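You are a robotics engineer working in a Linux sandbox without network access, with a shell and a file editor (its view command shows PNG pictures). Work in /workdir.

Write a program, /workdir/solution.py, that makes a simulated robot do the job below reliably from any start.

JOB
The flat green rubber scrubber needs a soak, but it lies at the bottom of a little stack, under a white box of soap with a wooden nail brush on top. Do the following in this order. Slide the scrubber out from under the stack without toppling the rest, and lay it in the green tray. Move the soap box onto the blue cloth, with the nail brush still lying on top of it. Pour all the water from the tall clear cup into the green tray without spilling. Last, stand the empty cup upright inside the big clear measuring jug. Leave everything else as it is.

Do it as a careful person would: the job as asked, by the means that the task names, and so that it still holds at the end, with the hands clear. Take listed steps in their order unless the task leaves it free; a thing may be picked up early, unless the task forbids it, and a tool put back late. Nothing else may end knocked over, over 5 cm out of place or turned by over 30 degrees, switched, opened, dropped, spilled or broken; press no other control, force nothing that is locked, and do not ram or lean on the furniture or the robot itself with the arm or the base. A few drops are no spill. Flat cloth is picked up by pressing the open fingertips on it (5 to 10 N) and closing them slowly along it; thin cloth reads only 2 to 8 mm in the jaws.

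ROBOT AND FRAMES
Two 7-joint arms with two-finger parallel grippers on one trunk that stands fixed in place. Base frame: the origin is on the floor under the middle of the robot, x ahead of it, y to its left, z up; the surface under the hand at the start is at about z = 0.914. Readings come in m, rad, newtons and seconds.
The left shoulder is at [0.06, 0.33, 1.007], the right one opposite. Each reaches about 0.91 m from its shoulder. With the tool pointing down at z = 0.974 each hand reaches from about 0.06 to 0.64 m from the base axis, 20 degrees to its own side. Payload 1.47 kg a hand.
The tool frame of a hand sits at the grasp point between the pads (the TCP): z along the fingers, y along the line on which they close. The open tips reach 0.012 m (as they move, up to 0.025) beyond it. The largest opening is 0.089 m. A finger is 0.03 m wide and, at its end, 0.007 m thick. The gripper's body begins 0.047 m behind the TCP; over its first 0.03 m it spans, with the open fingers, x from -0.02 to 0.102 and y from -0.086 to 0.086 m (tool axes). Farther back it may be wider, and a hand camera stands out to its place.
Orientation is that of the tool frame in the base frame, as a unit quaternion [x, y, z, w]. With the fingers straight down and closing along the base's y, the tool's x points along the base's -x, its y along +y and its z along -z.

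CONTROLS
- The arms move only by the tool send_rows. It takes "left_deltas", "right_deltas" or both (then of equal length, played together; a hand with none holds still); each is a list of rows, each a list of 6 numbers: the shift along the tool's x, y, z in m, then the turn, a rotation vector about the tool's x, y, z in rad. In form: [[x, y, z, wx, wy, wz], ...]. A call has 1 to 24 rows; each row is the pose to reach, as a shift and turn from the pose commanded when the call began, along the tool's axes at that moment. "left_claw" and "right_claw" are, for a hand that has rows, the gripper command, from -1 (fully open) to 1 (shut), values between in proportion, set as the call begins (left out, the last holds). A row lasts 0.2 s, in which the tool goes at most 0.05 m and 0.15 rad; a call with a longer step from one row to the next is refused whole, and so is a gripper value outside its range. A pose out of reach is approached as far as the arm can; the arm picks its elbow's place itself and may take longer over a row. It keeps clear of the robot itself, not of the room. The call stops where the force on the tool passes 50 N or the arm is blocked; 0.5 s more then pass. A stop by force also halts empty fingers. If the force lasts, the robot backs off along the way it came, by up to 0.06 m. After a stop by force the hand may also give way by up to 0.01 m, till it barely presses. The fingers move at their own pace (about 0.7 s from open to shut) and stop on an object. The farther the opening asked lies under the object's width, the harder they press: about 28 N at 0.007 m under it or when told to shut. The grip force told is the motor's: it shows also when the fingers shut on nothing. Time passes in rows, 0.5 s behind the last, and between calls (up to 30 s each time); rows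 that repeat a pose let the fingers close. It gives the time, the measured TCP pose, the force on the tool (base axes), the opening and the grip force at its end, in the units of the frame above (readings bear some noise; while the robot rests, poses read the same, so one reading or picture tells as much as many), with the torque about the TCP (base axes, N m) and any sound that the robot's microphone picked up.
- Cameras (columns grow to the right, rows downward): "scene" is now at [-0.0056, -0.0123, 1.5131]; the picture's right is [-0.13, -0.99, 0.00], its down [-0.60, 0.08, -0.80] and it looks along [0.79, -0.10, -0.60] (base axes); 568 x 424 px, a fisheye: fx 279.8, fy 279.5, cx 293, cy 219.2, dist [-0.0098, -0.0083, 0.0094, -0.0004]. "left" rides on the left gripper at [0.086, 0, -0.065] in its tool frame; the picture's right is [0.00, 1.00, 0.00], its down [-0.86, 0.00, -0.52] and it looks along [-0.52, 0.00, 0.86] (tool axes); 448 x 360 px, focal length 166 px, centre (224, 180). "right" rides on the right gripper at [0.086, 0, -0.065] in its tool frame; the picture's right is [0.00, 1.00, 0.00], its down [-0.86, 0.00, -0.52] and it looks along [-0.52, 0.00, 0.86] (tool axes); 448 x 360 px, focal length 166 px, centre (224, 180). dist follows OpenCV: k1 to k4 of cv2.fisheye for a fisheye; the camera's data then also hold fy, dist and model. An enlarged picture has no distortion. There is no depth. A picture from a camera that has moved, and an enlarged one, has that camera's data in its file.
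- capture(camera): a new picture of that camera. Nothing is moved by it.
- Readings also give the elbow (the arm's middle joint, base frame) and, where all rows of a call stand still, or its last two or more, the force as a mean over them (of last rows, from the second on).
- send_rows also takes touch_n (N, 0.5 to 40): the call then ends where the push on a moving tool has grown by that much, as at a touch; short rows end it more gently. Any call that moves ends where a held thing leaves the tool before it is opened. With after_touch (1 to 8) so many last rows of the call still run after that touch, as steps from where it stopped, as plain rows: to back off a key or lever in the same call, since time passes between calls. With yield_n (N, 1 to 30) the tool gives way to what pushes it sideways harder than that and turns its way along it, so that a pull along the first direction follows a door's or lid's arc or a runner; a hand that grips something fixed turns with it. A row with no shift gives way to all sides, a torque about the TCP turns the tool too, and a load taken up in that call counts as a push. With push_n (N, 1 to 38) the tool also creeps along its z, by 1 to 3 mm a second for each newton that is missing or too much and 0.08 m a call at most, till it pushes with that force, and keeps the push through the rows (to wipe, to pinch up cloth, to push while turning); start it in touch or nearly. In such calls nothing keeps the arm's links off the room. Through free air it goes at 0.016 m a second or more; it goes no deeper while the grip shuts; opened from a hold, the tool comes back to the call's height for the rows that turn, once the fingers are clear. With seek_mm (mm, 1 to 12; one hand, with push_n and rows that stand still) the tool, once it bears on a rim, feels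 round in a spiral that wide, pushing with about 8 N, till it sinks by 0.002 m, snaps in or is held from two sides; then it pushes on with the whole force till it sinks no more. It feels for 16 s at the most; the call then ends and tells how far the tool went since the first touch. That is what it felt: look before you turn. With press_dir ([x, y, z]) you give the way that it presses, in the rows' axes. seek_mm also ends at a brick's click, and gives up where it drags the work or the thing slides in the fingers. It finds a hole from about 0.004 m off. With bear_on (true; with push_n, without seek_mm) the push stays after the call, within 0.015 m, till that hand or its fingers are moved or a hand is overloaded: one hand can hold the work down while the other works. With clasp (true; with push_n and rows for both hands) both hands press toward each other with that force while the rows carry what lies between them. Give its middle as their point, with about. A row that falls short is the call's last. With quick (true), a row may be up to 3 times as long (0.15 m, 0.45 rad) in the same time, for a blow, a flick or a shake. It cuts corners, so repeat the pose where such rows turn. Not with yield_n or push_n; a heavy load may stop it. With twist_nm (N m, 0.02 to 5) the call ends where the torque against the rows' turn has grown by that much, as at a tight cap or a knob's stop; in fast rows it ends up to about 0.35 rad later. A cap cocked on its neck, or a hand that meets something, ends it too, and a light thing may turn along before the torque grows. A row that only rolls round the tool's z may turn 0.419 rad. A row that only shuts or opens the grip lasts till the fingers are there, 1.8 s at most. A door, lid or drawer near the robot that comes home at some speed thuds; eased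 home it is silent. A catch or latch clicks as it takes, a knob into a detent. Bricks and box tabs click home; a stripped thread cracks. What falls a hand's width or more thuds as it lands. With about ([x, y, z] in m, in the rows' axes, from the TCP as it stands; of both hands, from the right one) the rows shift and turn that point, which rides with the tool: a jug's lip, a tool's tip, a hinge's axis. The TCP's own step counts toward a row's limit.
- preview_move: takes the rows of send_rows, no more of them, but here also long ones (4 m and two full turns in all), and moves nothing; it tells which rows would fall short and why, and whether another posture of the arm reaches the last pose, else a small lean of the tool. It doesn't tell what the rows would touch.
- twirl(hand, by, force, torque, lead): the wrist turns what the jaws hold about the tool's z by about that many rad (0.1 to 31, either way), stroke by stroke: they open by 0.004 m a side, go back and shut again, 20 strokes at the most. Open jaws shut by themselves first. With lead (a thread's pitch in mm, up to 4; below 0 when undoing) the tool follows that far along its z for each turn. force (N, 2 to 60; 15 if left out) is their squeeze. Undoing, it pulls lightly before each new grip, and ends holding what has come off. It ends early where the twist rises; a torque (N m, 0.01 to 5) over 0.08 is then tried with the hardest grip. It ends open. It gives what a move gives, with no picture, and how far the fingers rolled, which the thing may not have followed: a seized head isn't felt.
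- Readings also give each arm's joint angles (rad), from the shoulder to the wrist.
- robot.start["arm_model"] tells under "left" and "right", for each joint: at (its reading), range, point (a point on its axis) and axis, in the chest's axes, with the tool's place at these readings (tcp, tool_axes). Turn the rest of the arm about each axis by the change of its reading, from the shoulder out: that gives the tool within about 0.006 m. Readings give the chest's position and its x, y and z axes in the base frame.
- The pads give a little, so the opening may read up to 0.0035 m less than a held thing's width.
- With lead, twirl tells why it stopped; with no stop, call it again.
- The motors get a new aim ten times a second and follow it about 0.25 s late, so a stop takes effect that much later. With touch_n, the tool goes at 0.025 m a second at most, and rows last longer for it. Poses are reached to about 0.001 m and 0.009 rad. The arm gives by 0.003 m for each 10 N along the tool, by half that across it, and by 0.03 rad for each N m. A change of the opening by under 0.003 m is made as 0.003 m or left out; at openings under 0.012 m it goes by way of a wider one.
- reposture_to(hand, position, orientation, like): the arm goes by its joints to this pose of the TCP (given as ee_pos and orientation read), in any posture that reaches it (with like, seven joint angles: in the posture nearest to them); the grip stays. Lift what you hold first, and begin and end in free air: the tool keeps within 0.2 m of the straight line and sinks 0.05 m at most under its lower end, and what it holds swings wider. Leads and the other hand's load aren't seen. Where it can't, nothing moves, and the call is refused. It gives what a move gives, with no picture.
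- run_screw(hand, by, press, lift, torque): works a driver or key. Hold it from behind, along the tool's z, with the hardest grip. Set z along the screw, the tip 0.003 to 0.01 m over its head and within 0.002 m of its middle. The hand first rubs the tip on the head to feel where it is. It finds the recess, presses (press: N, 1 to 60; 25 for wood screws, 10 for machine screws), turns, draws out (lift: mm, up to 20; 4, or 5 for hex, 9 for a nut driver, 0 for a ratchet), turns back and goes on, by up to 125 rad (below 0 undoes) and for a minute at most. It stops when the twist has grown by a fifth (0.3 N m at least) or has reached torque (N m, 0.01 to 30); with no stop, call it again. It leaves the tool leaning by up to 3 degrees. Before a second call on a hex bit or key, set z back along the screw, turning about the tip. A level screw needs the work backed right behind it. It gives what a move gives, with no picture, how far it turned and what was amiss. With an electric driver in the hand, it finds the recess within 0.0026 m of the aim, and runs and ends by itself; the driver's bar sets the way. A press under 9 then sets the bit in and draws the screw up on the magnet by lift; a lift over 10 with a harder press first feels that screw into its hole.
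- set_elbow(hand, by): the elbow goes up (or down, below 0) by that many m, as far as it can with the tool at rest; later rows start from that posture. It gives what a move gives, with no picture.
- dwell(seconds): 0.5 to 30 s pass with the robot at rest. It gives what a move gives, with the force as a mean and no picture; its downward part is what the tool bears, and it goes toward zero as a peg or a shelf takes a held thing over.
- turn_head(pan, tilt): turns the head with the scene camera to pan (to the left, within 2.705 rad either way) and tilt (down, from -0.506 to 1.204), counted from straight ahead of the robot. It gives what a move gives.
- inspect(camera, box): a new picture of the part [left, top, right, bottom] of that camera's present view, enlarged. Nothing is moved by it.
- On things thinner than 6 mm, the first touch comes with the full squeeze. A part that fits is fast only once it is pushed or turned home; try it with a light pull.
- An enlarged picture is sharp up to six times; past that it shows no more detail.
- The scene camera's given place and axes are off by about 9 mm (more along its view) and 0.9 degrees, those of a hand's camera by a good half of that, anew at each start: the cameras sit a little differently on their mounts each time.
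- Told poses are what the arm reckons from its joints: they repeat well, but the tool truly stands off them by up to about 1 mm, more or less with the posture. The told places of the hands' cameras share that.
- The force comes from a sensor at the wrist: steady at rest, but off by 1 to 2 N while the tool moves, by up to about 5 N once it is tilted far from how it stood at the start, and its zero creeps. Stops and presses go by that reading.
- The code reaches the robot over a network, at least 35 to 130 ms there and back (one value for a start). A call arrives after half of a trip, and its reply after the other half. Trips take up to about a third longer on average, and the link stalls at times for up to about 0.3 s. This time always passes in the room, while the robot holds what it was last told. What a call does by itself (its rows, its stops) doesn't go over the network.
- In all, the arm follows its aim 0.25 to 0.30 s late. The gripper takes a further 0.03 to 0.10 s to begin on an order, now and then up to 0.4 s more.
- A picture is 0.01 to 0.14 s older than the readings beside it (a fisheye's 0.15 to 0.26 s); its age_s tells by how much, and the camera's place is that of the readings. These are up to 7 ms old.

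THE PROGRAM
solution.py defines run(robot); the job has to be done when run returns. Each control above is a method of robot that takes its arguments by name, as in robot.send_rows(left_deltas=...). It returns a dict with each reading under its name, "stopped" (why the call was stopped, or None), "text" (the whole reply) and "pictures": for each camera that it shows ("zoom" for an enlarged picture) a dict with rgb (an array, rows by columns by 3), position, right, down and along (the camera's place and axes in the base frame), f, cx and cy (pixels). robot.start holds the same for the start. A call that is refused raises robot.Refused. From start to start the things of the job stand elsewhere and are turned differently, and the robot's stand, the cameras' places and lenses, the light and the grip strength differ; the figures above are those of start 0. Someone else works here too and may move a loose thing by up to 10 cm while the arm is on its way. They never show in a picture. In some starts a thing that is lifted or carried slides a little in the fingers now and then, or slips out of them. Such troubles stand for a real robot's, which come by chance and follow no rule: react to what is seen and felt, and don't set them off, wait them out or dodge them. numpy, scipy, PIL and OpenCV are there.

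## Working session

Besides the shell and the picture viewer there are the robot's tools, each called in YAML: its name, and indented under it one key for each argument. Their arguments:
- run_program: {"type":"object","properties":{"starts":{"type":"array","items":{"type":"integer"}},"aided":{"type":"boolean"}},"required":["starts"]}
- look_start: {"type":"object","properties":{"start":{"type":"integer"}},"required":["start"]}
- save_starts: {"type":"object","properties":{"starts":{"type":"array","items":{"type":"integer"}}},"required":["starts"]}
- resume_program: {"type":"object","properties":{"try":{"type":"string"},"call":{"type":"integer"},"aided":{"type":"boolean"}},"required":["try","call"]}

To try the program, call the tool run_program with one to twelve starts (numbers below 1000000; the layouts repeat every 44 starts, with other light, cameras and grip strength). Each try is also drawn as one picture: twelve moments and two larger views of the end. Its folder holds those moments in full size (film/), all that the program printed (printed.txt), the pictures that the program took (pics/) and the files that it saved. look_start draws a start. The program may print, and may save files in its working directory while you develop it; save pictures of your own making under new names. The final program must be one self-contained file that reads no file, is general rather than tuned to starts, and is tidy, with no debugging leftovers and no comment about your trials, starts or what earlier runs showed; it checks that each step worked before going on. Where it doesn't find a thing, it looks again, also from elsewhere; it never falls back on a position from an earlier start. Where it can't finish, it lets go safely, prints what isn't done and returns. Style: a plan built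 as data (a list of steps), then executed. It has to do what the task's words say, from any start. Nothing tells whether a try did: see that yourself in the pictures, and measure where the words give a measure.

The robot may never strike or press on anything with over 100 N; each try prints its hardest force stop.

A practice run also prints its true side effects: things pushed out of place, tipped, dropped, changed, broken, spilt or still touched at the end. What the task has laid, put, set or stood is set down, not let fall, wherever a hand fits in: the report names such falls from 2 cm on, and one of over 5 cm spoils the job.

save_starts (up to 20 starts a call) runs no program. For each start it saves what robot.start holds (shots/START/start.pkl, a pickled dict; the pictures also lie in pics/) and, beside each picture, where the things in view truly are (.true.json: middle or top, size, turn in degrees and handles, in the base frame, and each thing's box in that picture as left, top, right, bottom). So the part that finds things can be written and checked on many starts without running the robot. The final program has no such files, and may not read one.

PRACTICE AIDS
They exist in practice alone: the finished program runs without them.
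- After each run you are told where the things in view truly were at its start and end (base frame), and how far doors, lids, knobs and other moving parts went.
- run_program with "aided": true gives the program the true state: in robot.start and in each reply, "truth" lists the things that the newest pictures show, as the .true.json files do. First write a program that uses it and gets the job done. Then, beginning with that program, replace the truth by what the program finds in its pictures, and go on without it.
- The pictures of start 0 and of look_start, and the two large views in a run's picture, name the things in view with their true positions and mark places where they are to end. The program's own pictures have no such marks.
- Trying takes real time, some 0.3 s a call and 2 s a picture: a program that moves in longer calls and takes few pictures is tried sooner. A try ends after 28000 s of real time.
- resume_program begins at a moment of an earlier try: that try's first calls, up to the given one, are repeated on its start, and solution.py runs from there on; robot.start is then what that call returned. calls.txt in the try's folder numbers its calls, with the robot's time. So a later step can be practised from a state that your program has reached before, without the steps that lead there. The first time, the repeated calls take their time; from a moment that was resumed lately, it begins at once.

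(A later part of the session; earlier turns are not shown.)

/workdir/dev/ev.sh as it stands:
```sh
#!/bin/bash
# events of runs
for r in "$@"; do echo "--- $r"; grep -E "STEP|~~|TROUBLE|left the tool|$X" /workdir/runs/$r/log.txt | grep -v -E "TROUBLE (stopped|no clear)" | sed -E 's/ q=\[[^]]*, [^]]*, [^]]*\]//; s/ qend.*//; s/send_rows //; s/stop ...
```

```bash
cd /workdir/dev; cat p7_job.py
```

```text
UNDERFOOT = ("room", "clutter", "cloth", "scrubber")
CARRY = COUNTER + 0.08
SLACK = 0.04
ATTEMPTS = 10


def pads_at(point, rot, width):
    """The tool pose with the middle of the fingertips over a point and their lowest corner at its height."""
    return point + UP * 0.015 * abs(rot[2, 0]) - tip_reach(width) * rot[:, 2], rot


def box_by_its_sides(box, end, pitch):
    return pads_at(box.spot(0, -0.018 * end, 0.003), tool(box.pose[2] + 90 * end, pitch), 0.061)


def box_from_above(box, end, pitch):
    """The pads on both sides of the box's middle, as far down as the brush under the palm allows."""
    rot = tool(box.pose[2] + 90 * end, pitch)
    return at_height(box.base() - tip_reach(0.061) * rot[:, 2], box.floor + 0.072 - (rot @ PALM_EDGE)[2]), rot


def scrubber_by_its_end(scrubber, skew, pitch):
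    return pads_at(scrubber.spot(-0.034, 0.002, 0.003), tool(scrubber.pose[2] + 180 + skew, pitch), 0.072)


def scrubber_by_its_middle(scrubber, side, pitch):
    return pads_at(scrubber.spot(-0.0094, -0.0062, 0.0025), tool(scrubber.pose[2] + 65 + 90 * side, pitch), 0.06)


def cup_by_its_waist(cup, heading, pitch):
    rot = tool(heading, pitch)
    return cup.spot(0, 0, 0.085) - 0.008 * rot[:, 2], rot


def cup_by_its_rim(cup, heading, pitch):
    rot = tool(heading, pitch)
    return cup.spot(0, 0, CUP.height) + 0.02 * rot[:, 2], rot


def fallen_cup_by_its_side(cup, pitch, roll, height=0.085):
    """Pitch, roll and height are those that the tool would have with the cup standing."""
    axes = turn_z(cup.pose[2]) @ FALLEN_CUP.axes
    rot = axes @ tool(0, pitch) @ turn_z(roll)
    return cup.spot(*FALLEN_CUP.origin) + height * axes[:, 2] - 0.008 * rot[:, 2], rot


def as_standing(hold):
    """A hold on the fallen cup, told from the foot and the axes that it stands by."""
    return replace(hold, foot=hold.foot + hold.axes @ FALLEN_CUP.origin, axes=hold.axes @ FALLEN_CUP.axes)


def as_lying(hold):
    """A hold on the upturned cup, told as one on the fallen cup that it is once the fingers point down."""
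    up, side = hold.axes[:, 2], np.array([0, 1.0, 0])
    axes = np.column_stack([np.cross(up, side), side, -up]) @ FALLEN_CUP.axes.T
    return replace(hold, foot=hold.foot + CUP.height * up - axes @ FALLEN_CUP.origin, axes=axes)


def costs(*choices):
    """All combinations of these choices, each of which maps values to costs, with their summed costs."""
    return {values: sum(choice[value] for choice, value in zip(choices, values)) for values in itertools.product(*choices)}


def near(best, spread, step, cost=0.2):
    """Angles about the best one, at a cost that grows to the sides."""
    return {best + off: cost * abs(off) / spread for off in np.arange(-spread, spread + 1, step)}


@dataclass(frozen=True)
class Grasp:
    """A way to take hold of a thing: the tool pose for each option, and the openings that show a good grip."""
    name: str
    pose_for: Callable
    options: dict
    widths: tuple
    lean: float = 0.0


HOLD_BOX = Grasp("box", box_by_its_sides, costs({-1: 0, 1: 0}, {42: 0, 37: 0.3, 48: 0.5}), (0.057, 0.065))
PINCH_SCRUBBER = Grasp("scrubber", scrubber_by_its_end, costs({5: 0, 10: 0.3}, {95: 0, 100: 0.3}), (0.062, 0.082), lean=0.03)
LIFT_SCRUBBER = Grasp("scrubber", scrubber_by_its_middle, costs({-1: 0, 1: 0}, near(90, 10, 10)), (0.056, 0.068))
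LIFT_BOX = Grasp("box", box_from_above, costs({-1: 0, 1: 0}, {90: 0, 83: 0.1, 76: 0.35}), (0.057, 0.065))
LIFT_CUP = Grasp("cup", cup_by_its_waist, costs(near(0, 100, 20, 0.1), {20: 0, 14: 0.1}), (0.063, 0.071))
HANG_CUP = Grasp("cup", cup_by_its_rim, costs(near(0, 60, 30, 0.1), {90: 0, 82: 0.3, 70: 0.6}), (0.068, 0.077))
RAISE_FALLEN_CUP = Grasp("fallen cup", fallen_cup_by_its_side, {(20, 0): 0, (8, 0): 0.1, (35, 0): 0.1, (36, 180): 0.3}, (0.062, 0.072))
LIFT_UPTURNED_CUP = Grasp("upturned cup", cup_by_its_waist, costs(near(0, 100, 20, 0.1), {20: 0, 14: 0.1}), (0.059, 0.068))
FETCH_FALLEN_CUP = Grasp("fallen cup", fallen_cup_by_its_side,
                         costs(near(0, 50, 25), {0: 0, 180: 0}, {0.075: 0, 0.05: 0.1, 0.1: 0.1, 0.03: 0.3}), (0.056, 0.073))


def transfer(hold, thing, foot, yaw):
    """Up, across and down."""
    return [hold.leg(at_height(thing.pose, CARRY), thing.pose[2], UNDERFOOT), hold.leg(at_height(foot, CARRY), yaw),
            hold.leg(foot, yaw, UNDERFOOT)]


def tipped(hold, tray, yaw, roll):
    """The cup rolled about the tool's axis, with its lip over the middle of the tray and as low as is safe."""
    upright = turn_z(yaw) @ hold.axes.T
    axis, side = upright @ turn_z(roll) @ hold.axes[:, 2], np.sign(roll) * upright[:, 1]
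    height = np.interp(np.degrees(np.arccos(min(axis[2], 1))), (0, 45, 70, 90, 110), (0.235, 0.18, 0.122, 0.094, 0.08))
    lip = tray.spot(0, 0, height) - 0.008 * side
    return hold.leg(lip - CUP.rim * unit(axis * axis[2] - UP + 0.001 * side) - CUP.height * axis, yaw, roll=roll)


class Job:
    """The steps of the job and the skills that they share."""

    def __init__(self, robot):
        self.rig = Rig(robot)
        self.scene = Scene(self.rig)
        self.planner = Planner(self.rig)
        self.misses = Counter()
        self.poured = self.cup_lowered = False

    def pick(self, hands, grasp, onward=lambda hold: [], goals={(): 0}, limit=np.inf):
        """Takes hold of a thing in a way that suits the route onward, with the first of these hands that can."""
        rig, scene, thing = self.rig, self.scene, self.scene.things[grasp.name]

        def route_for(option, goal):
            pos, rot = grasp.pose_for(thing, *option)
            hover = pos - 0.08 * rot[:, 2] + grasp.lean * rot[:, 0]
            hold = Hold.of(grasp.name, thing, pos, rot, np.mean(grasp.widths))
            return [Leg(rig.high_over(hand, hover, rot), rot), Leg(hover, rot), Leg(pos, rot, (grasp.name, *UNDERFOOT)), *onward(hold, *goal)]

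        options = {option: cost + self.misses[grasp.pose_for, option] for option, cost in grasp.options.items()}
        for hand in hands:
            try:
                key, posture = self.planner.choose(hand, route_for, costs(options, goals), scene.bodies(), swing=True, limit=limit)
                break
            except NoWay:
                if hand == hands[-1]:
                    raise
        high = route_for(*key)[0]
        self.misses[grasp.pose_for, key[0]] += 1
        rig.swing(hand, high.pos, high.rot, posture)
        for part, pace, guard in ((0, 0.03, None), (0.35, 0.006, 4), (0.7, 0.006, 4), (1, 0.004, 4)):
            if scene.sight(hand, grasp.name) > 0.012:
                self.misses.clear()
                raise Trouble(f"the {grasp.name} has been moved")
            _, hover, goal, *_ = route_for(*key)
            rig.move(hand, hover.pos + part * (goal.pos - hover.pos), goal.rot, pace, guard)
        width = rig.grip(hand, grasp.widths[0] - 0.008)
        if not grasp.widths[0] < width < grasp.widths[1]:
            raise Trouble(f"the {hand} hand did not get hold of the {grasp.name}")
        scene.holds[hand] = Hold.of(grasp.name, thing, *rig.aims[hand], width)
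        del self.misses[grasp.pose_for, key[0]]
        return hand

    def still_holds(self, hand):
        return hand in self.scene.holds and abs(self.rig.width(hand) - self.scene.holds[hand].width) < 0.006

    def bring(self, hand, leg, pace=0.02, guard=None):
        self.rig.move(hand, leg.pos, leg.rot, pace, guard)
        if not self.still_holds(hand):
            raise Trouble(f"the {leg.hold.name} has slipped")

    def carry(self, hand, onward, goals, target=None, legs=-1):
        """Brings what is held over its goal, following the target if that is moved; gives the goal chosen."""
        route_for = partial(onward, self.scene.holds[hand])
        for _ in range(ATTEMPTS):
            goal = self.planner.choose(hand, route_for, goals, self.scene.bodies())[0]
            for leg in route_for(*goal)[:legs]:
                self.bring(hand, leg)
            if target is None or self.scene.sight(hand, target) < 0.012:
                return goal
        raise Trouble(f"the {target} does not stay in place")

    def place(self, hand, onward, goals, target=None, margin=0.016):
        goal = self.carry(hand, onward, goals, target)
        *_, above, down = onward(self.scene.holds[hand], *goal)
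        self.bring(hand, above)
        self.land(hand, down, margin)

    def land(self, hand, down, margin=0.016):
        """Comes down to a little above the end of a leg, and from there feels the way."""
        self.bring(hand, replace(down, pos=down.pos + SLACK * UP), 0.006, guard=4)
        self.set_down(hand, SLACK, margin)

    def set_down(self, hand, height, margin):
        """Lowers what is held through about this height until it rests, and lets go."""
        if not self.rig.lower(hand, height + SLACK):
            raise Trouble(f"there is nothing under the {self.scene.holds[hand].name}")
        self.let_go(hand, self.rig.width(hand) + margin)
        self.withdraw(hand)

    def let_go(self, hand, opening=WIDEST):
        scene = self.scene
        if hand in scene.holds:
            scene.doubt |= not self.still_holds(hand)
            name = scene.holds[hand].name
            thing = scene.known()[name]
            thing.floor = scene.floor_at(name, thing.base())
            del scene.holds[hand]
        if self.rig.width(hand) < opening - 0.003:
            self.rig.grip(hand, opening)

    def put_aside(self, hand, wish=None):
        """Stands what is held on a bare part of the counter."""
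        name = self.scene.holds[hand].name
        thing = self.scene.known()[name]
        spots = self.scene.free_spots(name, thing.pose if wish is None else wish)
        goals = costs({index: 0.1 * index for index in range(len(spots))}, near(thing.pose[2], 100, 20, 0.1))
        self.place(hand, lambda hold, index, yaw: transfer(hold, thing, spots[index], yaw), goals)

    def withdraw(self, hand):
        """Draws an empty hand back and up, and parks it."""
        pos, rot = self.rig.aims[hand]

        def route_for(back, radius):
            clear = pos - back * rot[:, 2]
            return [Leg(clear, rot), Leg(self.rig.high_over(hand, clear, rot, radius), rot)]

        if pos[2] < HIGH - 0.005:
            options = costs({0.08: 0, 0.05: 0.01, 0.0: 0.02}, {0.6: 0, 0.52: 0.01, 0.42: 0.05})
            option = self.planner.choose(hand, route_for, options, self.scene.bodies(), strict=False)[0]
            for leg, pace in zip(route_for(*option), (0.015, 0.04)):
                self.rig.move(hand, leg.pos, leg.rot, pace)
        self.let_go(hand)
        self.rig.go_home(hand)

    def clear_hands(self):
        """Sets down whatever is still held and parks both hands."""
        for hand in sorted(HANDS, key=lambda hand: -HANDS[hand] * self.rig.pose(hand)[0][1]):
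            if self.still_holds(hand):
                with suppress(NoWay):
                    self.put_aside(hand)
            self.leave(hand)

    def leave(self, hand):
        """Lowers anything still held onto whatever lies under it, lets go and parks the hand."""
        if self.still_holds(hand):
            self.rig.lower(hand, self.rig.aims[hand][0][2] - COUNTER)
        self.let_go(hand)
        self.withdraw(hand)

    def give_up(self):
        for hand in list(self.scene.holds):
            self.leave(hand)

    def survey(self):
        self.rig.face_counter()
        self.clear_hands()
        self.scene.survey()

    def surveyed(self):
        return self.scene.front_edge > 0

    def slide_scrubber(self):
        """The left hand takes the weight of the box, so that it stays behind while the right hand pulls."""
        box, scrubber = self.scene.require("box", "scrubber")
        self.pick(("left",), HOLD_BOX)
        hold, height = self.scene.holds["left"], box.floor + 0.003
        self.scene.sight("left", "scrubber")
        self.bring("left", hold.leg(at_height(box.pose, height), box.pose[2]), 0.002)
        yaw = box.pose[2] + wrap(scrubber.pose[2] - 12 - box.pose[2], 180)
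        try:
            self.ease_box(0.031, height, yaw)
            self.pull_scrubber()
            self.ease_box(0.11, height, yaw)
        except Trouble:
            self.leave("right")
            if self.still_holds("left"):
                self.scene.sight("left", "scrubber")
                if not self.scrubber_is_clear():
                    self.bring("left", hold.leg(at_height(scrubber.spot(0.009, -0.006, 0), height), yaw + 12), 0.005)
                self.set_down("left", height - COUNTER, 0.016)
            raise
        self.set_down("left", height - COUNTER, 0.016)

    def ease_box(self, distance, height, yaw):
        """Moves the held box back along the scrubber until their middles are at least this far apart."""
        things = self.scene.known()
        box, scrubber = things["box"], things["scrubber"]
        back = max(distance - scrubber.flat(box.base()).real, 0)
        foot = at_height(box.pose, height) + turn_z(scrubber.pose[2]) @ [back, 0, 0]
        self.bring("left", self.scene.holds["left"].leg(foot, yaw), 0.004, guard=6)

    def pull_scrubber(self):
        things = self.scene.known()
        box, scrubber = things["box"], things["scrubber"]

        def pull(hold, veer):
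            way = turn_z(scrubber.pose[2] + veer) @ [-1, 0, 0]
            room = (scrubber.pose[0] - self.scene.front_edge - 0.05) / max(-way[0], 0.01)
            length = np.clip(0.12 - scrubber.flat(box.base()).real, 0, max(room, 0))
            return [hold.leg(scrubber.base() + length * way, scrubber.pose[2], (*UNDERFOOT, "box"))]

        veers = costs(near(0, 20, 20, 0.3))
        self.pick(("right",), PINCH_SCRUBBER, pull, veers)
        route_for = partial(pull, self.scene.holds["right"])
        veer = self.planner.choose("right", route_for, veers, self.scene.bodies(), strict=False)[0]
        self.bring("right", route_for(*veer)[0], 0.005, guard=12)
        self.let_go("right")
        self.withdraw("right")

    def scrubber_is_clear(self):
        things = self.scene.known()
        return things["box"].level(things["scrubber"].corners()).min() > 0.005

    def scrubber_is_out(self):
        self.scene.require("box", "scrubber")
        return self.scrubber_is_clear()

    def lay_scrubber(self):
        scrubber, tray = self.scene.require("scrubber", "tray")

        def onward(hold, yaw):
            return transfer(hold, scrubber, tray.spot(0, 0, tray.deck), yaw)

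        goals = costs(near(scrubber.pose[2], 90, 30))
        self.place(self.pick(self.hands_for(scrubber), LIFT_SCRUBBER, onward, goals), onward, goals, "tray")

    def scrubber_in_tray(self):
        scrubber, tray = self.scene.require("scrubber", "tray")
        return tray.level(scrubber.corners()).max() < 0.003

    def move_box(self):
        """Where no hand reaches both the box and the cloth, one hand first brings the box nearer to the other."""
        box, cloth = self.scene.require("box", "cloth")

        def onward(hold, yaw, short):
            return transfer(hold, box, cloth.spot(0, 0, cloth.deck) - [*short, 0], yaw)

        goals = costs(near(box.pose[2], 120, 30, 0.1), {(0, 0): 0, (0.025, 0): 0.1, (0.05, 0): 0.3, (0.05, 0.035): 0.5})
        try:
            hand = self.pick(("left", "right"), LIFT_BOX, onward, goals)
        except NoWay:
            self.put_aside(self.pick(self.hands_for(box), LIFT_BOX), self.scene.middle())
        else:
            self.place(hand, onward, goals, "cloth")

    def box_on_cloth(self):
        box, cloth = self.scene.require("box", "cloth")
        return cloth.level(box.corners()).max() < -0.01

    def pour(self):
        cup, tray = self.scene.require("cup", "tray")

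        def onward(hold, yaw, sense):
            return [hold.leg(at_height(cup.pose, CARRY), cup.pose[2], UNDERFOOT),
                    *(tipped(hold, tray, yaw, sense * roll) for roll in (0.1, 45, 75, 100, 125))]

        goals = costs(near(cup.pose[2], 100, 25, 0.1), {1: 0, -1: 0})
        hand = self.pick(self.hands_for(cup), LIFT_CUP, onward, goals)
        yaw, sense = self.carry(hand, onward, goals, "tray", legs=2)
        if self.tip(hand, yaw, sense) < 0.3:
            self.tip(hand, yaw, sense)
        self.put_aside(hand, self.scene.middle())

    def tip(self, hand, yaw, sense):
        """Turns the cup mouth down over the tray, lets it drain and rights it; tells how much weight it lost."""
        def roll_through(rolls, pause):
            legs = [tipped(self.scene.holds[hand], self.scene.things["tray"], yaw, sense * roll) for roll in rolls]
            self.rig.sweep(hand, [(leg.pos, leg.rot, 0.045) for leg in legs])
            self.rig.call("dwell", seconds=pause)

        before = self.rig.weight(hand)
        roll_through(np.r_[0.1:60:5, 60:125.1:2], 4)
        self.poured = self.still_holds(hand)
        roll_through(np.r_[120:0:-7, 0.1], 0.5)
        return before - self.rig.weight(hand)

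    def cup_is_empty(self):
        return self.poured

    def turn_over(self, grasp, retell, name, limit=np.inf):
        """Lifts a thing, turns it over a bare place as retell has it, and sets it down there as the thing named."""
        scene, thing = self.scene, self.scene.things[grasp.name]
        spots = scene.free_spots(grasp.name, scene.middle())

        def onward(hold, index, yaw):
            spot, down = spots[index], retell(hold).leg(spots[index], yaw, UNDERFOOT)
            return [hold.leg(at_height(thing.pose, CARRY), thing.pose[2], UNDERFOOT),
                    hold.leg(at_height(spot, CARRY + 0.05), twist(down.rot @ hold.axes)), down.hold.leg(at_height(spot, CARRY), yaw), down]

        goals = costs({index: 0.1 * index for index in range(len(spots))}, near(thing.pose[2], 175, 35, 0.1))
        in_the_open = any(apart(thing.pose, spot) < 0.02 for spot in spots)
        hand = self.pick(self.hands_for(thing), grasp, onward, goals, np.inf if in_the_open else limit)
        down = onward(scene.holds[hand], *self.carry(hand, onward, goals))[-1]
        scene.holds[hand], thing.pose = replace(down.hold, name=name), None
        self.land(hand, down)

    def right_cup(self, attitude):
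        """One move toward standing the cup up: an upturned one is laid down, one in a tight place is laid in the open."""
        if attitude == "upturned cup":
            return self.turn_over(LIFT_UPTURNED_CUP, as_lying, "fallen cup")
        try:
            self.turn_over(RAISE_FALLEN_CUP, as_standing, "cup", limit=1.2)
        except NoWay:
            self.put_aside(self.pick(self.hands_for(self.scene.things[attitude]), FETCH_FALLEN_CUP), self.scene.middle())

    def stand_cup(self):
        """The cup goes at the usual height as far as the jug's side, and only there up and over the rim."""
        attitude = self.scene.attitude("cup", "fallen cup", "upturned cup")
        if attitude != "cup":
            return self.right_cup(attitude)
        cup, jug = self.scene.require("cup", "jug")

        def onward(hold, yaw):
            goal, low, high = jug.spot(0, 0, jug.deck), max(CARRY, cup.floor), COUNTER + JUG.height + SLACK + 0.005
            beside = goal + (cup.base() - goal) * 0.17 / max(apart(cup.pose, goal), 0.17)
            return [hold.leg(at_height(cup.pose, low), cup.pose[2], UNDERFOOT), hold.leg(at_height(beside, low), yaw),
                    hold.leg(at_height(beside, high), yaw), hold.leg(at_height(goal, high), yaw),
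                    hold.leg(goal, yaw, (*UNDERFOOT, "jug", "handle"))]

        goals = costs(near(cup.pose[2], 90, 30, 0.1))
        self.place(self.pick(self.hands_for(jug), HANG_CUP, onward, goals), onward, goals, "jug", margin=0.008)
        self.cup_lowered = True

    def cup_in_jug(self):
        """The cup stands nowhere else, and it was felt to reach the jug's floor or its rim shows inside the jug."""
        jug, = self.scene.require("jug")
        views = [self.rig.look(camera, jug.spot(0, 0, JUG.height), 0.09) for camera in ("scene", self.hands_for(jug)[0])]
        rim = CUP.rim_strength(views, jug.floor + jug.deck, around(jug.pose, (0.02, 0.02, 0), (0.001, 0.001, 1)))
        return "cup" not in self.scene.seen and (self.cup_lowered or rim > 0.9)

    @staticmethod
    def hands_for(thing):
        return sorted(HANDS, key=lambda hand: -HANDS[hand] * thing.pose[1])


@dataclass(frozen=True)
class Step:
    name: str
    act: Callable
    done: Callable


PLAN = [
    Step("look over the counter", Job.survey, Job.surveyed),
    Step("slide the scrubber out from under the stack", Job.slide_scrubber, Job.scrubber_is_out),
    Step("lay the scrubber in the tray", Job.lay_scrubber, Job.scrubber_in_tray),
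    Step("move the soap box with the brush onto the cloth", Job.move_box, Job.box_on_cloth),
    Step("pour the water into the tray", Job.pour, Job.cup_is_empty),
    Step("stand the cup in the jug", Job.stand_cup, Job.cup_in_jug),
]


def attempt(job, action, name):
    """Tells whether an action ran through without trouble and without answering False."""
    try:
        return action(job) in (None, True)
    except Trouble as trouble:
        print(f"{name}: {trouble}")
        return False


def carry_out(job, step):
    """Tries a step until it is seen to be done; each try ends with the hands clear and a fresh look."""
    for _ in range(ATTEMPTS):
        attempt(job, step.act, step.name)
        if not any(attempt(job, Job.clear_hands, step.name) for _ in range(ATTEMPTS)):
            break
        job.scene.refresh()
        if attempt(job, step.done, step.name):
            return True
    return False


def run(robot):
    job = Job(robot)
    for index, step in enumerate(PLAN):
        if not carry_out(job, step):
            attempt(job, Job.give_up, step.name)
            print("Not done: " + "; ".join(later.name for later in PLAN[index:]))
            return
    print("The job is done.")
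```

```bash
cd /workdir/dev; cat log.py; X="zzz" N=40 ./ev.sh 025_start59
```

```text
import pickle, time, json, traceback
_LOG = open("log.txt", "w", buffering=1)
_N = {"call": 0, "find": 0, "view": 0}
_NAMES = {'silicone scrubber': 'scrubber', 'soap box': 'soap', 'nail brush': 'box', 'peg tray': 'tray', 'face cloth': 'cloth', 'tall plastic cup': 'cup', 'jug': 'jug'}
_TRUTH = {}; _PREV = {}
def _log(*a): print(*a, file=_LOG)
def _r(v, n=3): return np.round(np.asarray(v, float), n).tolist()
_call = Rig.call
def _call2(self, control, **k):
    _N["call"] += 1
    r = _call(self, control, **k)
    for t in r.get("truth", []) or []:
        n = _NAMES.get(t["name"])
        if n and not (n == "tray" and "centre" not in t):
            v = np.array([*t.get("centre", t.get("top")), t.get("yaw", 0) + 90, t.get("tilt", 0)], float)
            held = n in [h.name.replace('fallen ', '') for h in _JOB.scene.holds.values()] or (n == "soap" and "box" in [h.name for h in _JOB.scene.holds.values()])
            if n in _TRUTH and np.abs(v - _TRUTH[n])[:3].max() > 0.004 and not held: _log(f"  ~~ truth {n} {_r(_TRUTH[n])} -> {_r(v)}")
            _TRUTH[n] = v
            for hh, hold in _JOB.scene.holds.items():
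                if {"box": "soap", "fallen cup": "cup"}.get(hold.name, hold.name) == n and control != "reposture_to":
                    p_, R_ = self.pose(hh); rel = (v[:3] - p_) @ R_
                    if not hasattr(hold, "rel"): hold.__dict__["rel"] = (_PREV.get(n, v)[:3] - _PREV.get(hh, self.pose(hh))[0]) @ _PREV.get(hh, self.pose(hh))[1]
                    if np.linalg.norm(rel - hold.rel) > 0.005: _log(f"  ~~ slid {n} by {_r((rel - hold.rel) @ R_.T)} tilt {v[4]} at z {v[2]} call {_N['call']}"); hold.__dict__["rel"] = rel
    _PREV.update(_TRUTH); _PREV.update({h: self.pose(h) for h in HANDS})
    if control not in ("inspect", "capture") and not (control == "dwell" and k["seconds"] == 0.5):
        hs = [h for h in HANDS if h + "_deltas" in k or k.get("hand") == h] or [h for h in _JOB.scene.holds]
        _log(f"{_N['call']} t={r.get('time')} {control}", *[f"{h} {len(k.get(h + '_deltas', []))}r at {_r(r[h + '_ee_pos'], 4)} F{r[h + '_force']} w={r[h + '_grip_width']} q={_r(r[h + '_joint angles'], 2)}" for h in hs], (r.get("stopped") or "")[:110], *[l for l in r.get("text", "").split("\n") if "sound" in l or "heard" in l])
    return r
Rig.call = _call2
_look = Rig.look
def _look2(self, *a, **k):
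    v = _look(self, *a, **k); _N["view"] += 1; v.number = _N["view"]
    pic = {**v.picture, "rgb": cv2.imencode(".png", np.asarray(v.picture["rgb"])[..., ::-1])[1]}
    pickle.dump({"camera": v.camera, "pic": pic, "mount": self.mounts[v.camera], "free": cv2.imencode(".png", (v.free * 255).astype(np.uint8))[1]}, open(f"v{v.number:03}.pkl", "wb"))
    return v
Rig.look = _look2
_Q = []
for _cls in (Prism, Vessel):
    def _wrap(f):
        def g(self, *a):
            r = f(self, *a); _Q.append(r); return r
        return g
    _cls.search = _wrap(_cls.search)
_find = Scene.find
def _find2(self, name, views, **kw):
    _Q.clear(); t0 = time.time(); th = self.things[name]; self.known()
    before = {n: (None if t.pose is None else t.pose.copy(), t.floor) for n, t in self.things.items()}
    ok = _find(self, name, views, **kw); T = _TRUTH.get(name.replace('fallen ', ''))
    err = "" if T is None else f"err {_r((_Q[-1][0][:2] - T[:2]) * 1000, 1)} {wrap(_Q[-1][0][2] - T[3], th.look.period) if name in ('box', 'scrubber', 'tray') else 0:.1f}"
    _log(f"  find {name} v{[v.number for v in views]} {'ok' if ok else 'NOT FOUND'} {_r(_Q[-1][0])} q={[round(q[1], 2) for q in _Q]} {err} {time.time() - t0:.1f}s")
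    with open("finds.pkl", "ab") as f: pickle.dump({"name": name, "views": [v.number for v in views], "before": before, "held": [h.name for h in self.holds.values()], "truth": dict(_TRUTH), "got": list(_Q)}, f)
    return ok
Scene.find = _find2
_choose = Planner.choose
def _choose2(self, hand, route_for, options, bodies, swing=False, strict=True, limit=np.inf):
    t = time.time(); name = getattr(route_for, '__qualname__', None) or route_for.func.__qualname__
    try: key, q = _choose(self, hand, route_for, options, bodies, swing, strict, limit)
    except Trouble:
        least, keys, index = self.last; _log('  PLANFAIL', hand, name, 'leg', index, {k: f'{(v > 0).mean():.2f}/{v.max():.3f}' for k, v in least.items() if (v <= 0).any()}); raise
    least, keys, best, cost, n, qe = self.last
    wanted = {"reach": 0.0015, "range": 0.3, "stretch": 0.4, "pace": 0.25, 'room': .025, 'other arm': .03, **{k: b.wanted for k, b in bodies.items()}}
    _log(f'  plan {hand} {name.split(".")[1]} {json.dumps(key, default=lambda v: round(float(v), 2))} c={cost:.2f} {n}/{len(keys)} {time.time() - t:.1f}s', {k: round(float(v[best]), 3) for k, v in least.items() if v[best] < wanted[k] * .8}, 'qend', _r(qe, 2))
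    return key, q
Planner.choose = _choose2
_rim = Vessel.rim_strength
def _rim2(self, views, *a):
    _log("  rim", [(v.number, round(float(_rim(self, [v], *a)), 2)) for v in views]); return _rim(self, views, *a)
Vessel.rim_strength = _rim2
_cal = calibrate
def calibrate(views):
    r = _cal(views); _log("  calibrate", r[1], {k: _r(v, 4) for k, v in r[0].items()}); return r
_init = Job.__init__
def _init2(self, robot):
    global _JOB; _JOB = self
    if robot.start.get("time", 1) > 0:
        st = {**robot.start, **robot.dwell(seconds=0.5)}; st["pictures"] = {h: robot.capture(camera=h)["pictures"][h] for h in HANDS}; robot.start = st
    _init(self, robot)
Job.__init__ = _init2
_tinit = Trouble.__init__
def _tinit2(self, *a):
    _log("  !! TROUBLE", *a); _tinit(self, *a)
Trouble.__init__ = _tinit2
_carry_out = carry_out
def carry_out(job, step):
    _log("== STEP", step.name); r = _carry_out(job, step)
    if job.scene.front_edge and step is PLAN[0]:
        _log("  edge", job.scene.front_edge); cv2.imwrite("clutter.png", np.clip(job.scene.clutter.gaps * 2500, 0, 255).astype(np.uint8)[::-1, ::-1])
    return r
--- 025_start59
== STEP stand the cup in
  ~~ truth cup [0.454, -0.131, 0.987, -75.0, 180.0] -> [0.452, -0.13, 0.993, -75.0, 178.0]
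  !! TROUBLE the upturned cup has slipped
  ~~ truth cup [0.452, -0.13, 0.993, -75.0, 178.0] -> [0.449, -0.126, 0.987, -74.0, 180.0]
  ~~ truth cup [0.448, -0.125, 0.987, -74.0, 180.0] -> [0.448, -0.125, 1.066, -74.0, 180.0]
  ~~ truth cup [0.448, -0.125, 1.066, -74.0, 180.0] -> [0.461, -0.119, 1.116, 11.0, 180.0]
  ~~ truth cup [0.461, -0.119, 1.116, 11.0, 180.0] -> [0.462, -0.119, 1.025, -39.0, 86.0]
  ~~ truth cup [0.462, -0.121, 0.946, -39.0, 86.0] -> [0.458, -0.126, 0.946, -39.0, 86.0]
  !! TROUBLE the cup is not to be seen
  ~~ slid cup by [0.001, -0.001, 0.005] tilt 0.0 at z 1.037 call 276
```

```bash
cd /workdir; grep -n "" runs/025_start59/log.txt | sed -E 's/ q=\[[^]]*, [^]]*, [^]]*\]//; s/ qend.*//; s/send_rows //; s/([0-9]\.[0-9]{4})[0-9]+/\1/g' | grep -v -E "find (box|scrubber|tray|cloth|jug)" | cut -c1-170 | head -130
```

```text
1:== STEP look over the counter
2:1 t=382.7 turn_head 
3:4 t=387.2 left 10r at [0.4971, 0.423, 1.1708] F[-0.2, 1.2, -0.2] w=0.0888 
4:7 t=391.1 left 10r at [0.4479, 0.3009, 1.2207] F[-0.5, 1.0, 0.2] w=0.0888 
5:10 t=394.9 left 10r at [0.4979, 0.1467, 1.1706] F[-0.8, 0.9, 0.7] w=0.0888 
6:13 t=399.1 left 12r at [0.4496, 0.441, 1.22] F[-0.6, 1.2, 0.4] w=0.0888 
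7:14 t=401.7 right 10r at [0.4978, -0.4227, 1.1705] F[0.2, -0.9, -0.4] w=0.0888 
8:17 t=405.5 right 10r at [0.448, -0.2996, 1.2207] F[0.3, -0.8, -0.2] w=0.0888 
9:20 t=409.3 right 10r at [0.4972, -0.1473, 1.1714] F[0.3, -0.7, -0.2] w=0.0888 
10:23 t=413.6 right 12r at [0.45, -0.4404, 1.2205] F[0.6, -0.7, -0.3] w=0.0888 
11:  calibrate 7.7899e-05 {'left': [0.0, 0.0025, -0.0068, 0.0024, -0.0021, -0.0075], 'right': [0.0044, 0.0029, -0.0027, 0.0008, 0.0023, -0.0023], 'scene': [-0.0011, -0.0,
17:  find cup v[7, 8, 9, 10] NOT FOUND [0.44, -0.129, 0.0] q=[np.float64(0.46)] err [-15.4, 2.8] 0.0 1.1s
23:  find cup v[11, 12, 13, 14] NOT FOUND [0.442, -0.13, 0.0] q=[np.float64(0.45)] err [-12.6, 1.6] 0.0 1.9s
24:  edge 0.3020
25:== STEP stand the cup in the jug
26:33 t=447.2 left 10r at [0.4974, 0.4237, 1.1708] F[-0.1, 1.2, -0.3] w=0.0888 
27:36 t=451.0 left 10r at [0.4474, 0.3003, 1.2201] F[-0.4, 1.3, 0.1] w=0.0888 
28:39 t=454.8 left 10r at [0.4983, 0.1478, 1.1703] F[-0.8, 1.3, 0.8] w=0.0888 
29:42 t=459.0 left 12r at [0.4494, 0.4402, 1.2197] F[-0.4, 1.1, 0.3] w=0.0888 
30:43 t=461.8 right 10r at [0.498, -0.4229, 1.1707] F[0.2, -0.6, -0.3] w=0.0888 
31:46 t=465.6 right 10r at [0.4472, -0.2996, 1.2212] F[-0.1, -0.8, -0.6] w=0.0888 
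32:49 t=469.4 right 10r at [0.4974, -0.1474, 1.1708] F[0.4, -1.0, -0.1] w=0.0888 
33:52 t=473.6 right 12r at [0.4496, -0.4406, 1.2203] F[0.3, -0.6, -0.3] w=0.0888 
34:  find cup v[21, 22, 23, 24] NOT FOUND [0.442, -0.13, 0.0] q=[np.float64(0.45)] err [-13.0, 2.0] 0.0 1.5s
35:  find cup v[15, 16, 17, 18, 19, 20, 21, 22, 23, 24] NOT FOUND [0.696, -0.439, 0.0] q=[np.float64(0.42)] err [241.4, -306.8] 0.0 3.9s
36:  find fallen cup v[21, 22, 23, 24] ok [0.497, -0.142, 340.0] q=[np.float64(0.6)] err [42.0, -10.0] 0.0 9.9s
37:  find fallen cup v[15, 16, 17, 18, 19, 20, 21, 22, 23, 24] NOT FOUND [0.648, -0.474, 40.0] q=[np.float64(0.36), np.float64(0.41)] err [193.0, -342.0] 0.0 39.9s
38:  find upturned cup v[21, 22, 23, 24] ok [0.454, -0.132, 0.0] q=[np.float64(0.82)]  2.0s
39:  find upturned cup v[15, 16, 17, 18, 19, 20, 21, 22, 23, 24] ok [0.454, -0.132, 0.0] q=[np.float64(0.62)]  2.8s
40:  plan right pick [[60.0, 20], [0, -35.0]] c=0.61 617/6050 35.2s {'upturned cup': 0.012}
41:58 t=507.5 reposture_to right 0r at [0.4124, -0.2037, 1.1744] F[0.4, -0.9, -0.8] w=0.0888 
42:  find upturned cup v[25, 26] ok [0.454, -0.132, 0.0] q=[np.float64(0.66)]  1.3s
43:62 t=512.6 right 9r at [0.4128, -0.203, 1.0288] F[0.4, -0.7, -0.7] w=0.0888 
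44:  find upturned cup v[27, 28] ok [0.454, -0.132, 0.0] q=[np.float64(0.69)]  0.7s
45:66 t=517.1 right 9r at [0.4254, -0.1807, 1.0194] F[0.0, -1.0, -0.7] w=0.0888 
46:  find upturned cup v[29, 30] ok [0.454, -0.132, 0.0] q=[np.float64(0.69)]  1.3s
47:70 t=522.2 right 9r at [0.4387, -0.1582, 1.0098] F[0.5, -0.7, -0.9] w=0.0888 
48:  find upturned cup v[31, 32] ok [0.453, -0.132, 0.0] q=[np.float64(0.6)]  1.0s
49:74 t=527.1 right 10r at [0.4491, -0.139, 1.0018] F[0.5, -0.7, -0.8] w=0.0888 
50:75 t=528.3 right 1r at [0.4491, -0.1391, 1.002] F[0.5, -0.8, -0.4] w=0.0643 
51:  plan right turn_over [0, -35.0] c=0.13 17/55 0.3s {}
52:  ~~ truth cup [0.454, -0.131, 0.987, -75.0, 180.0] -> [0.452, -0.13, 0.993, -75.0, 178.0]
53:77 t=532.2 right 7r at [0.4495, -0.1392, 1.0815] F[0.5, -0.7, -0.9] w=0.0548 
54:  !! TROUBLE the upturned cup has slipped
55:  ~~ truth cup [0.452, -0.13, 0.993, -75.0, 178.0] -> [0.449, -0.126, 0.987, -74.0, 180.0]
56:78 t=533.5 right 1r at [0.4495, -0.1392, 1.0815] F[0.4, -0.9, -0.6] w=0.0888 
57:  plan right withdraw [0.08, 0.6] c=0.31 9/9 0.0s {'upturned cup': 0.019}
58:80 t=537.2 right 10r at [0.4118, -0.2039, 1.1091] F[1.0, -1.2, -0.2] w=0.0888 
59:81 t=538.6 right 4r at [0.4117, -0.2039, 1.1743] F[0.4, -0.7, -0.9] w=0.0888 
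60:82 t=540.9 reposture_to right 0r at [0.4505, -0.4406, 1.2195] F[0.5, -0.5, -0.8] w=0.0888 
66:  find cup v[33, 34, 35, 36] NOT FOUND [0.437, -0.129, 0.0] q=[np.float64(0.46)] err [-11.8, -2.8] 0.0 1.2s
67:  rim [(37, 0.56), (38, 0.38)]
68:90 t=549.9 left 10r at [0.4975, 0.4237, 1.1706] F[0.2, 1.1, 0.0] w=0.0888 
69:93 t=553.7 left 10r at [0.4478, 0.3006, 1.2207] F[-0.3, 1.3, 0.5] w=0.0888 
70:96 t=557.5 left 10r at [0.498, 0.1475, 1.1709] F[-0.7, 1.2, 1.1] w=0.0888 
71:99 t=561.7 left 12r at [0.449, 0.4406, 1.2203] F[-0.3, 0.8, 0.6] w=0.0888 
72:100 t=564.3 right 10r at [0.4982, -0.4226, 1.171] F[0.3, -0.5, -0.4] w=0.0888 
73:103 t=568.1 right 10r at [0.4482, -0.3001, 1.221] F[-0.1, -0.8, -0.2] w=0.0888 
74:106 t=571.9 right 10r at [0.498, -0.1466, 1.1712] F[0.8, -0.5, -0.6] w=0.0888 
75:109 t=576.1 right 12r at [0.4498, -0.4399, 1.2206] F[0.2, -0.6, -0.7] w=0.0888 
76:  find cup v[45, 46, 47, 48] NOT FOUND [0.437, -0.129, 0.0] q=[np.float64(0.47)] err [-11.8, -2.8] 0.0 1.6s
77:  find cup v[39, 40, 41, 42, 43, 44, 45, 46, 47, 48] NOT FOUND [0.688, -0.439, 0.0] q=[np.float64(0.4)] err [239.4, -313.2] 0.0 4.4s
78:  find fallen cup v[45, 46, 47, 48] ok [0.489, -0.141, 350.0] q=[np.float64(0.56)] err [40.0, -15.0] 0.0 9.4s
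79:  find fallen cup v[39, 40, 41, 42, 43, 44, 45, 46, 47, 48] NOT FOUND [0.648, -0.474, 40.0] q=[np.float64(0.37), np.float64(0.4)] err [199.0, -348.0] 0.0 37.4s
80:  find upturned cup v[45, 46, 47, 48] ok [0.448, -0.126, 0.0] q=[np.float64(0.75)]  1.0s
81:  find upturned cup v[39, 40, 41, 42, 43, 44, 45, 46, 47, 48] ok [0.448, -0.127, 0.0] q=[np.float64(0.63)]  2.4s
82:  plan right pick [[60.0, 20], [0, -35.0]] c=0.63 595/6050 30.5s {'upturned cup': 0.012}
83:115 t=610.0 reposture_to right 0r at [0.4064, -0.1987, 1.1741] F[0.1, -0.6, -0.9] w=0.0888 
84:  find upturned cup v[49, 50] ok [0.448, -0.126, 0.0] q=[np.float64(0.66)]  0.7s
85:119 t=614.4 right 9r at [0.4066, -0.198, 1.0284] F[0.4, -0.4, -0.9] w=0.0888 
86:  find upturned cup v[51, 52] ok [0.448, -0.126, 0.0] q=[np.float64(0.73)]  0.7s
87:123 t=618.8 right 9r at [0.4197, -0.1752, 1.0198] F[0.4, -0.2, -1.0] w=0.0888 
88:  find upturned cup v[53, 54] ok [0.448, -0.127, 0.0] q=[np.float64(0.72)]  0.7s
89:127 t=623.2 right 9r at [0.4327, -0.153, 1.0102] F[0.4, -0.5, -0.8] w=0.0888 
90:  find upturned cup v[55, 56] ok [0.448, -0.126, 0.0] q=[np.float64(0.66)]  0.7s
91:131 t=628.2 right 12r at [0.4443, -0.1325, 1.0023] F[0.9, -0.7, -0.6] w=0.0888 
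92:132 t=629.4 right 1r at [0.4442, -0.1326, 1.0024] F[0.7, -0.3, -0.7] w=0.0648 
93:  plan right turn_over [0, -35.0] c=0.13 19/55 0.4s {}
94:  ~~ truth cup [0.448, -0.125, 0.987, -74.0, 180.0] -> [0.448, -0.125, 1.066, -74.0, 180.0]
95:134 t=633.0 right 7r at [0.4437, -0.1328, 1.0818] F[0.7, -0.4, -1.5] w=0.0648 
96:  ~~ truth cup [0.448, -0.125, 1.066, -74.0, 180.0] -> [0.461, -0.119, 1.116, 11.0, 180.0]
97:135 t=638.5 right 24r at [0.4681, -0.1243, 1.1312] F[0.5, -0.3, -1.4] w=0.0648 
98:  ~~ truth cup [0.461, -0.119, 1.116, 11.0, 180.0] -> [0.462, -0.119, 1.025, -39.0, 86.0]
99:136 t=643.9 right 24r at [0.4488, -0.1103, 1.0328] F[0.2, -0.6, -1.1] w=0.0648 
100:137 t=646.9 right 12r at [0.4488, -0.1108, 0.9922] F[0.3, -0.5, -1.2] w=0.0648 
101:138 t=652.3 right 24r at [0.4492, -0.1114, 0.9569] F[0.3, -0.5, -0.8] w=0.0648 
102:139 t=653.9 right 24r at [0.4495, -0.1107, 0.9534] F[0.2, -0.3, -0.4] w=0.0648 stopped in row 5 (right hand): the force on the tool changed by as much as was asked; t
103:140 t=655.0 right 1r at [0.4495, -0.1107, 0.9533] F[0.6, 0.0, -0.8] w=0.0808 
104:  ~~ truth cup [0.462, -0.121, 0.946, -39.0, 86.0] -> [0.458, -0.126, 0.946, -39.0, 86.0]
105:  plan right withdraw [0.08, 0.6] c=0.13 9/9 0.1s {'fallen cup': 0.008}
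106:142 t=658.7 right 10r at [0.4224, -0.0924, 1.0267] F[0.2, -0.2, -1.0] w=0.0808 
107:143 t=660.7 right 7r at [0.4225, -0.0927, 1.174] F[0.0, -0.5, -0.7] w=0.0808 
108:144 t=661.8 right 1r at [0.4225, -0.0929, 1.1743] F[0.0, -0.2, -0.8] w=0.0888 
109:146 t=665.4 reposture_to right 0r at [0.4495, -0.4405, 1.2194] F[0.2, -0.2, -0.7] w=0.0888 
115:  find cup v[57, 58, 59, 60] NOT FOUND [0.409, -0.105, 0.0] q=[np.float64(0.39)] err [-47.2, 23.8] 0.0 1.0s
116:  rim [(61, 0.6), (62, 0.38)]
117:154 t=674.3 left 10r at [0.4968, 0.4232, 1.1708] F[0.2, 0.8, -0.1] w=0.0888 
118:157 t=678.1 left 10r at [0.4473, 0.3005, 1.2205] F[-0.5, 1.1, 0.5] w=0.0888 
119:160 t=681.9 left 10r at [0.4965, 0.1467, 1.1717] F[-0.8, 1.0, 1.1] w=0.0888 
120:163 t=686.0 left 12r at [0.449, 0.4405, 1.2196] F[-0.2, 1.2, 0.2] w=0.0888 
121:164 t=688.7 right 10r at [0.4986, -0.4231, 1.1703] F[0.8, 0.1, -0.9] w=0.0888 
122:167 t=692.4 right 10r at [0.4479, -0.2998, 1.2211] F[0.6, 0.0, -0.6] w=0.0888 
123:170 t=696.2 right 10r at [0.4982, -0.1465, 1.1703] F[0.5, -0.5, -0.5] w=0.0888 
124:173 t=700.4 right 12r at [0.4501, -0.4403, 1.2204] F[0.1, -0.6, -0.8] w=0.0888 
125:  find cup v[69, 70, 71, 72] NOT FOUND [0.409, -0.105, 0.0] q=[np.float64(0.37)] err [-46.8, 23.8] 0.0 1.7s
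126:  find cup v[63, 64, 65, 66, 67, 68, 69, 70, 71, 72] NOT FOUND [0.691, -0.44, 0.0] q=[np.float64(0.42)] err [235.2, -310.6] 0.0 4.4s
127:  find fallen cup v[69, 70, 71, 72] NOT FOUND [0.43, -0.113, 320.0] q=[np.float64(0.49)] err [-26.0, 16.0] 0.0 7.9s
128:  find fallen cup v[63, 64, 65, 66, 67, 68, 69, 70, 71, 72] NOT FOUND [0.648, -0.474, 40.0] q=[np.float64(0.41)] err [192.0, -345.0] 0.0 21.2s
129:  find upturned cup v[69, 70, 71, 72] NOT FOUND [0.444, -0.117, 0.0] q=[np.float64(0.33)]  1.3s
130:  find upturned cup v[63, 64, 65, 66, 67, 68, 69, 70, 71, 72] NOT FOUND [0.696, -0.448, 0.0] q=[np.float64(0.39)]  3.1s
131:  !! TROUBLE the cup is not to be seen
137:  find cup v[73, 74, 75, 76] NOT FOUND [0.409, -0.105, 0.0] q=[np.float64(0.37)] err [-47.2, 23.8] 0.0 1.4s
138:  rim [(77, 0.58), (78, 0.36)]
139:185 t=740.2 left 10r at [0.4974, 0.4235, 1.1708] F[0.3, 1.2, 0.1] w=0.0888 
140:188 t=743.9 left 10r at [0.4471, 0.3001, 1.2203] F[-0.1, 1.2, 0.6] w=0.0888 
141:191 t=747.7 left 10r at [0.497, 0.147, 1.1713] F[-0.3, 0.7, 1.2] w=0.0888 
142:194 t=751.9 left 12r at [0.4493, 0.4404, 1.22] F[-0.3, 1.3, 0.3] w=0.0888 
143:195 t=754.5 right 10r at [0.498, -0.4227, 1.1706] F[0.4, -0.6, -0.5] w=0.0888 
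144:198 t=758.3 right 10r at [0.4478, -0.2998, 1.2213] F[0.5, -0.5, -0.9] w=0.0888 
145:201 t=762.1 right 10r at [0.4979, -0.1472, 1.1709] F[0.6, -0.5, -1.0] w=0.0888 
146:204 t=766.3 right 12r at [0.4495, -0.44, 1.2199] F[0.5, -0.5, -1.1] w=0.0888 
147:  find cup v[85, 86, 87, 88] NOT FOUND [0.409, -0.105, 0.0] q=[np.float64(0.38)] err [-47.2, 23.8] 0.0 1.5s
148:  find cup v[79, 80, 81, 82, 83, 84, 85, 86, 87, 88] NOT FOUND [0.691, -0.438, 0.0] q=[np.float64(0.43)] err [234.8, -309.4] 0.0 4.7s
149:  find fallen cup v[85, 86, 87, 88] ok [0.456, -0.13, 323.0] q=[np.float64(0.63)] err [0.0, -1.0] 0.0 9.0s
150:  find fallen cup v[79, 80, 81, 82, 83, 84, 85, 86, 87, 88] ok [0.456, -0.13, -36.0] q=[np.float64(0.69)] err [0.0, -1.0] 0.0 17.5s
151:  find upturned cup v[85, 86, 87, 88] NOT FOUND [0.431, -0.116, 0.0] q=[np.float64(0.37)]  1.4s
152:  find upturned cup v[79, 80, 81, 82, 83, 84, 85, 86, 87, 88] NOT FOUND [0.695, -0.448, 0.0] q=[np.float64(0.37)]  3.7s
153:  plan right pick [[20, 0], [0, -36.0]] c=0.08 586/1100 13.7s {}
154:210 t=800.0 reposture_to right 0r at [0.4864, -0.1515, 1.1736] F[0.4, -0.2, -1.0] w=0.0888 
155:  find fallen cup v[89, 90] ok [0.456, -0.13, 324.0] q=[np.float64(0.64)] err [0.0, -1.0] 0.0 7.8s
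```

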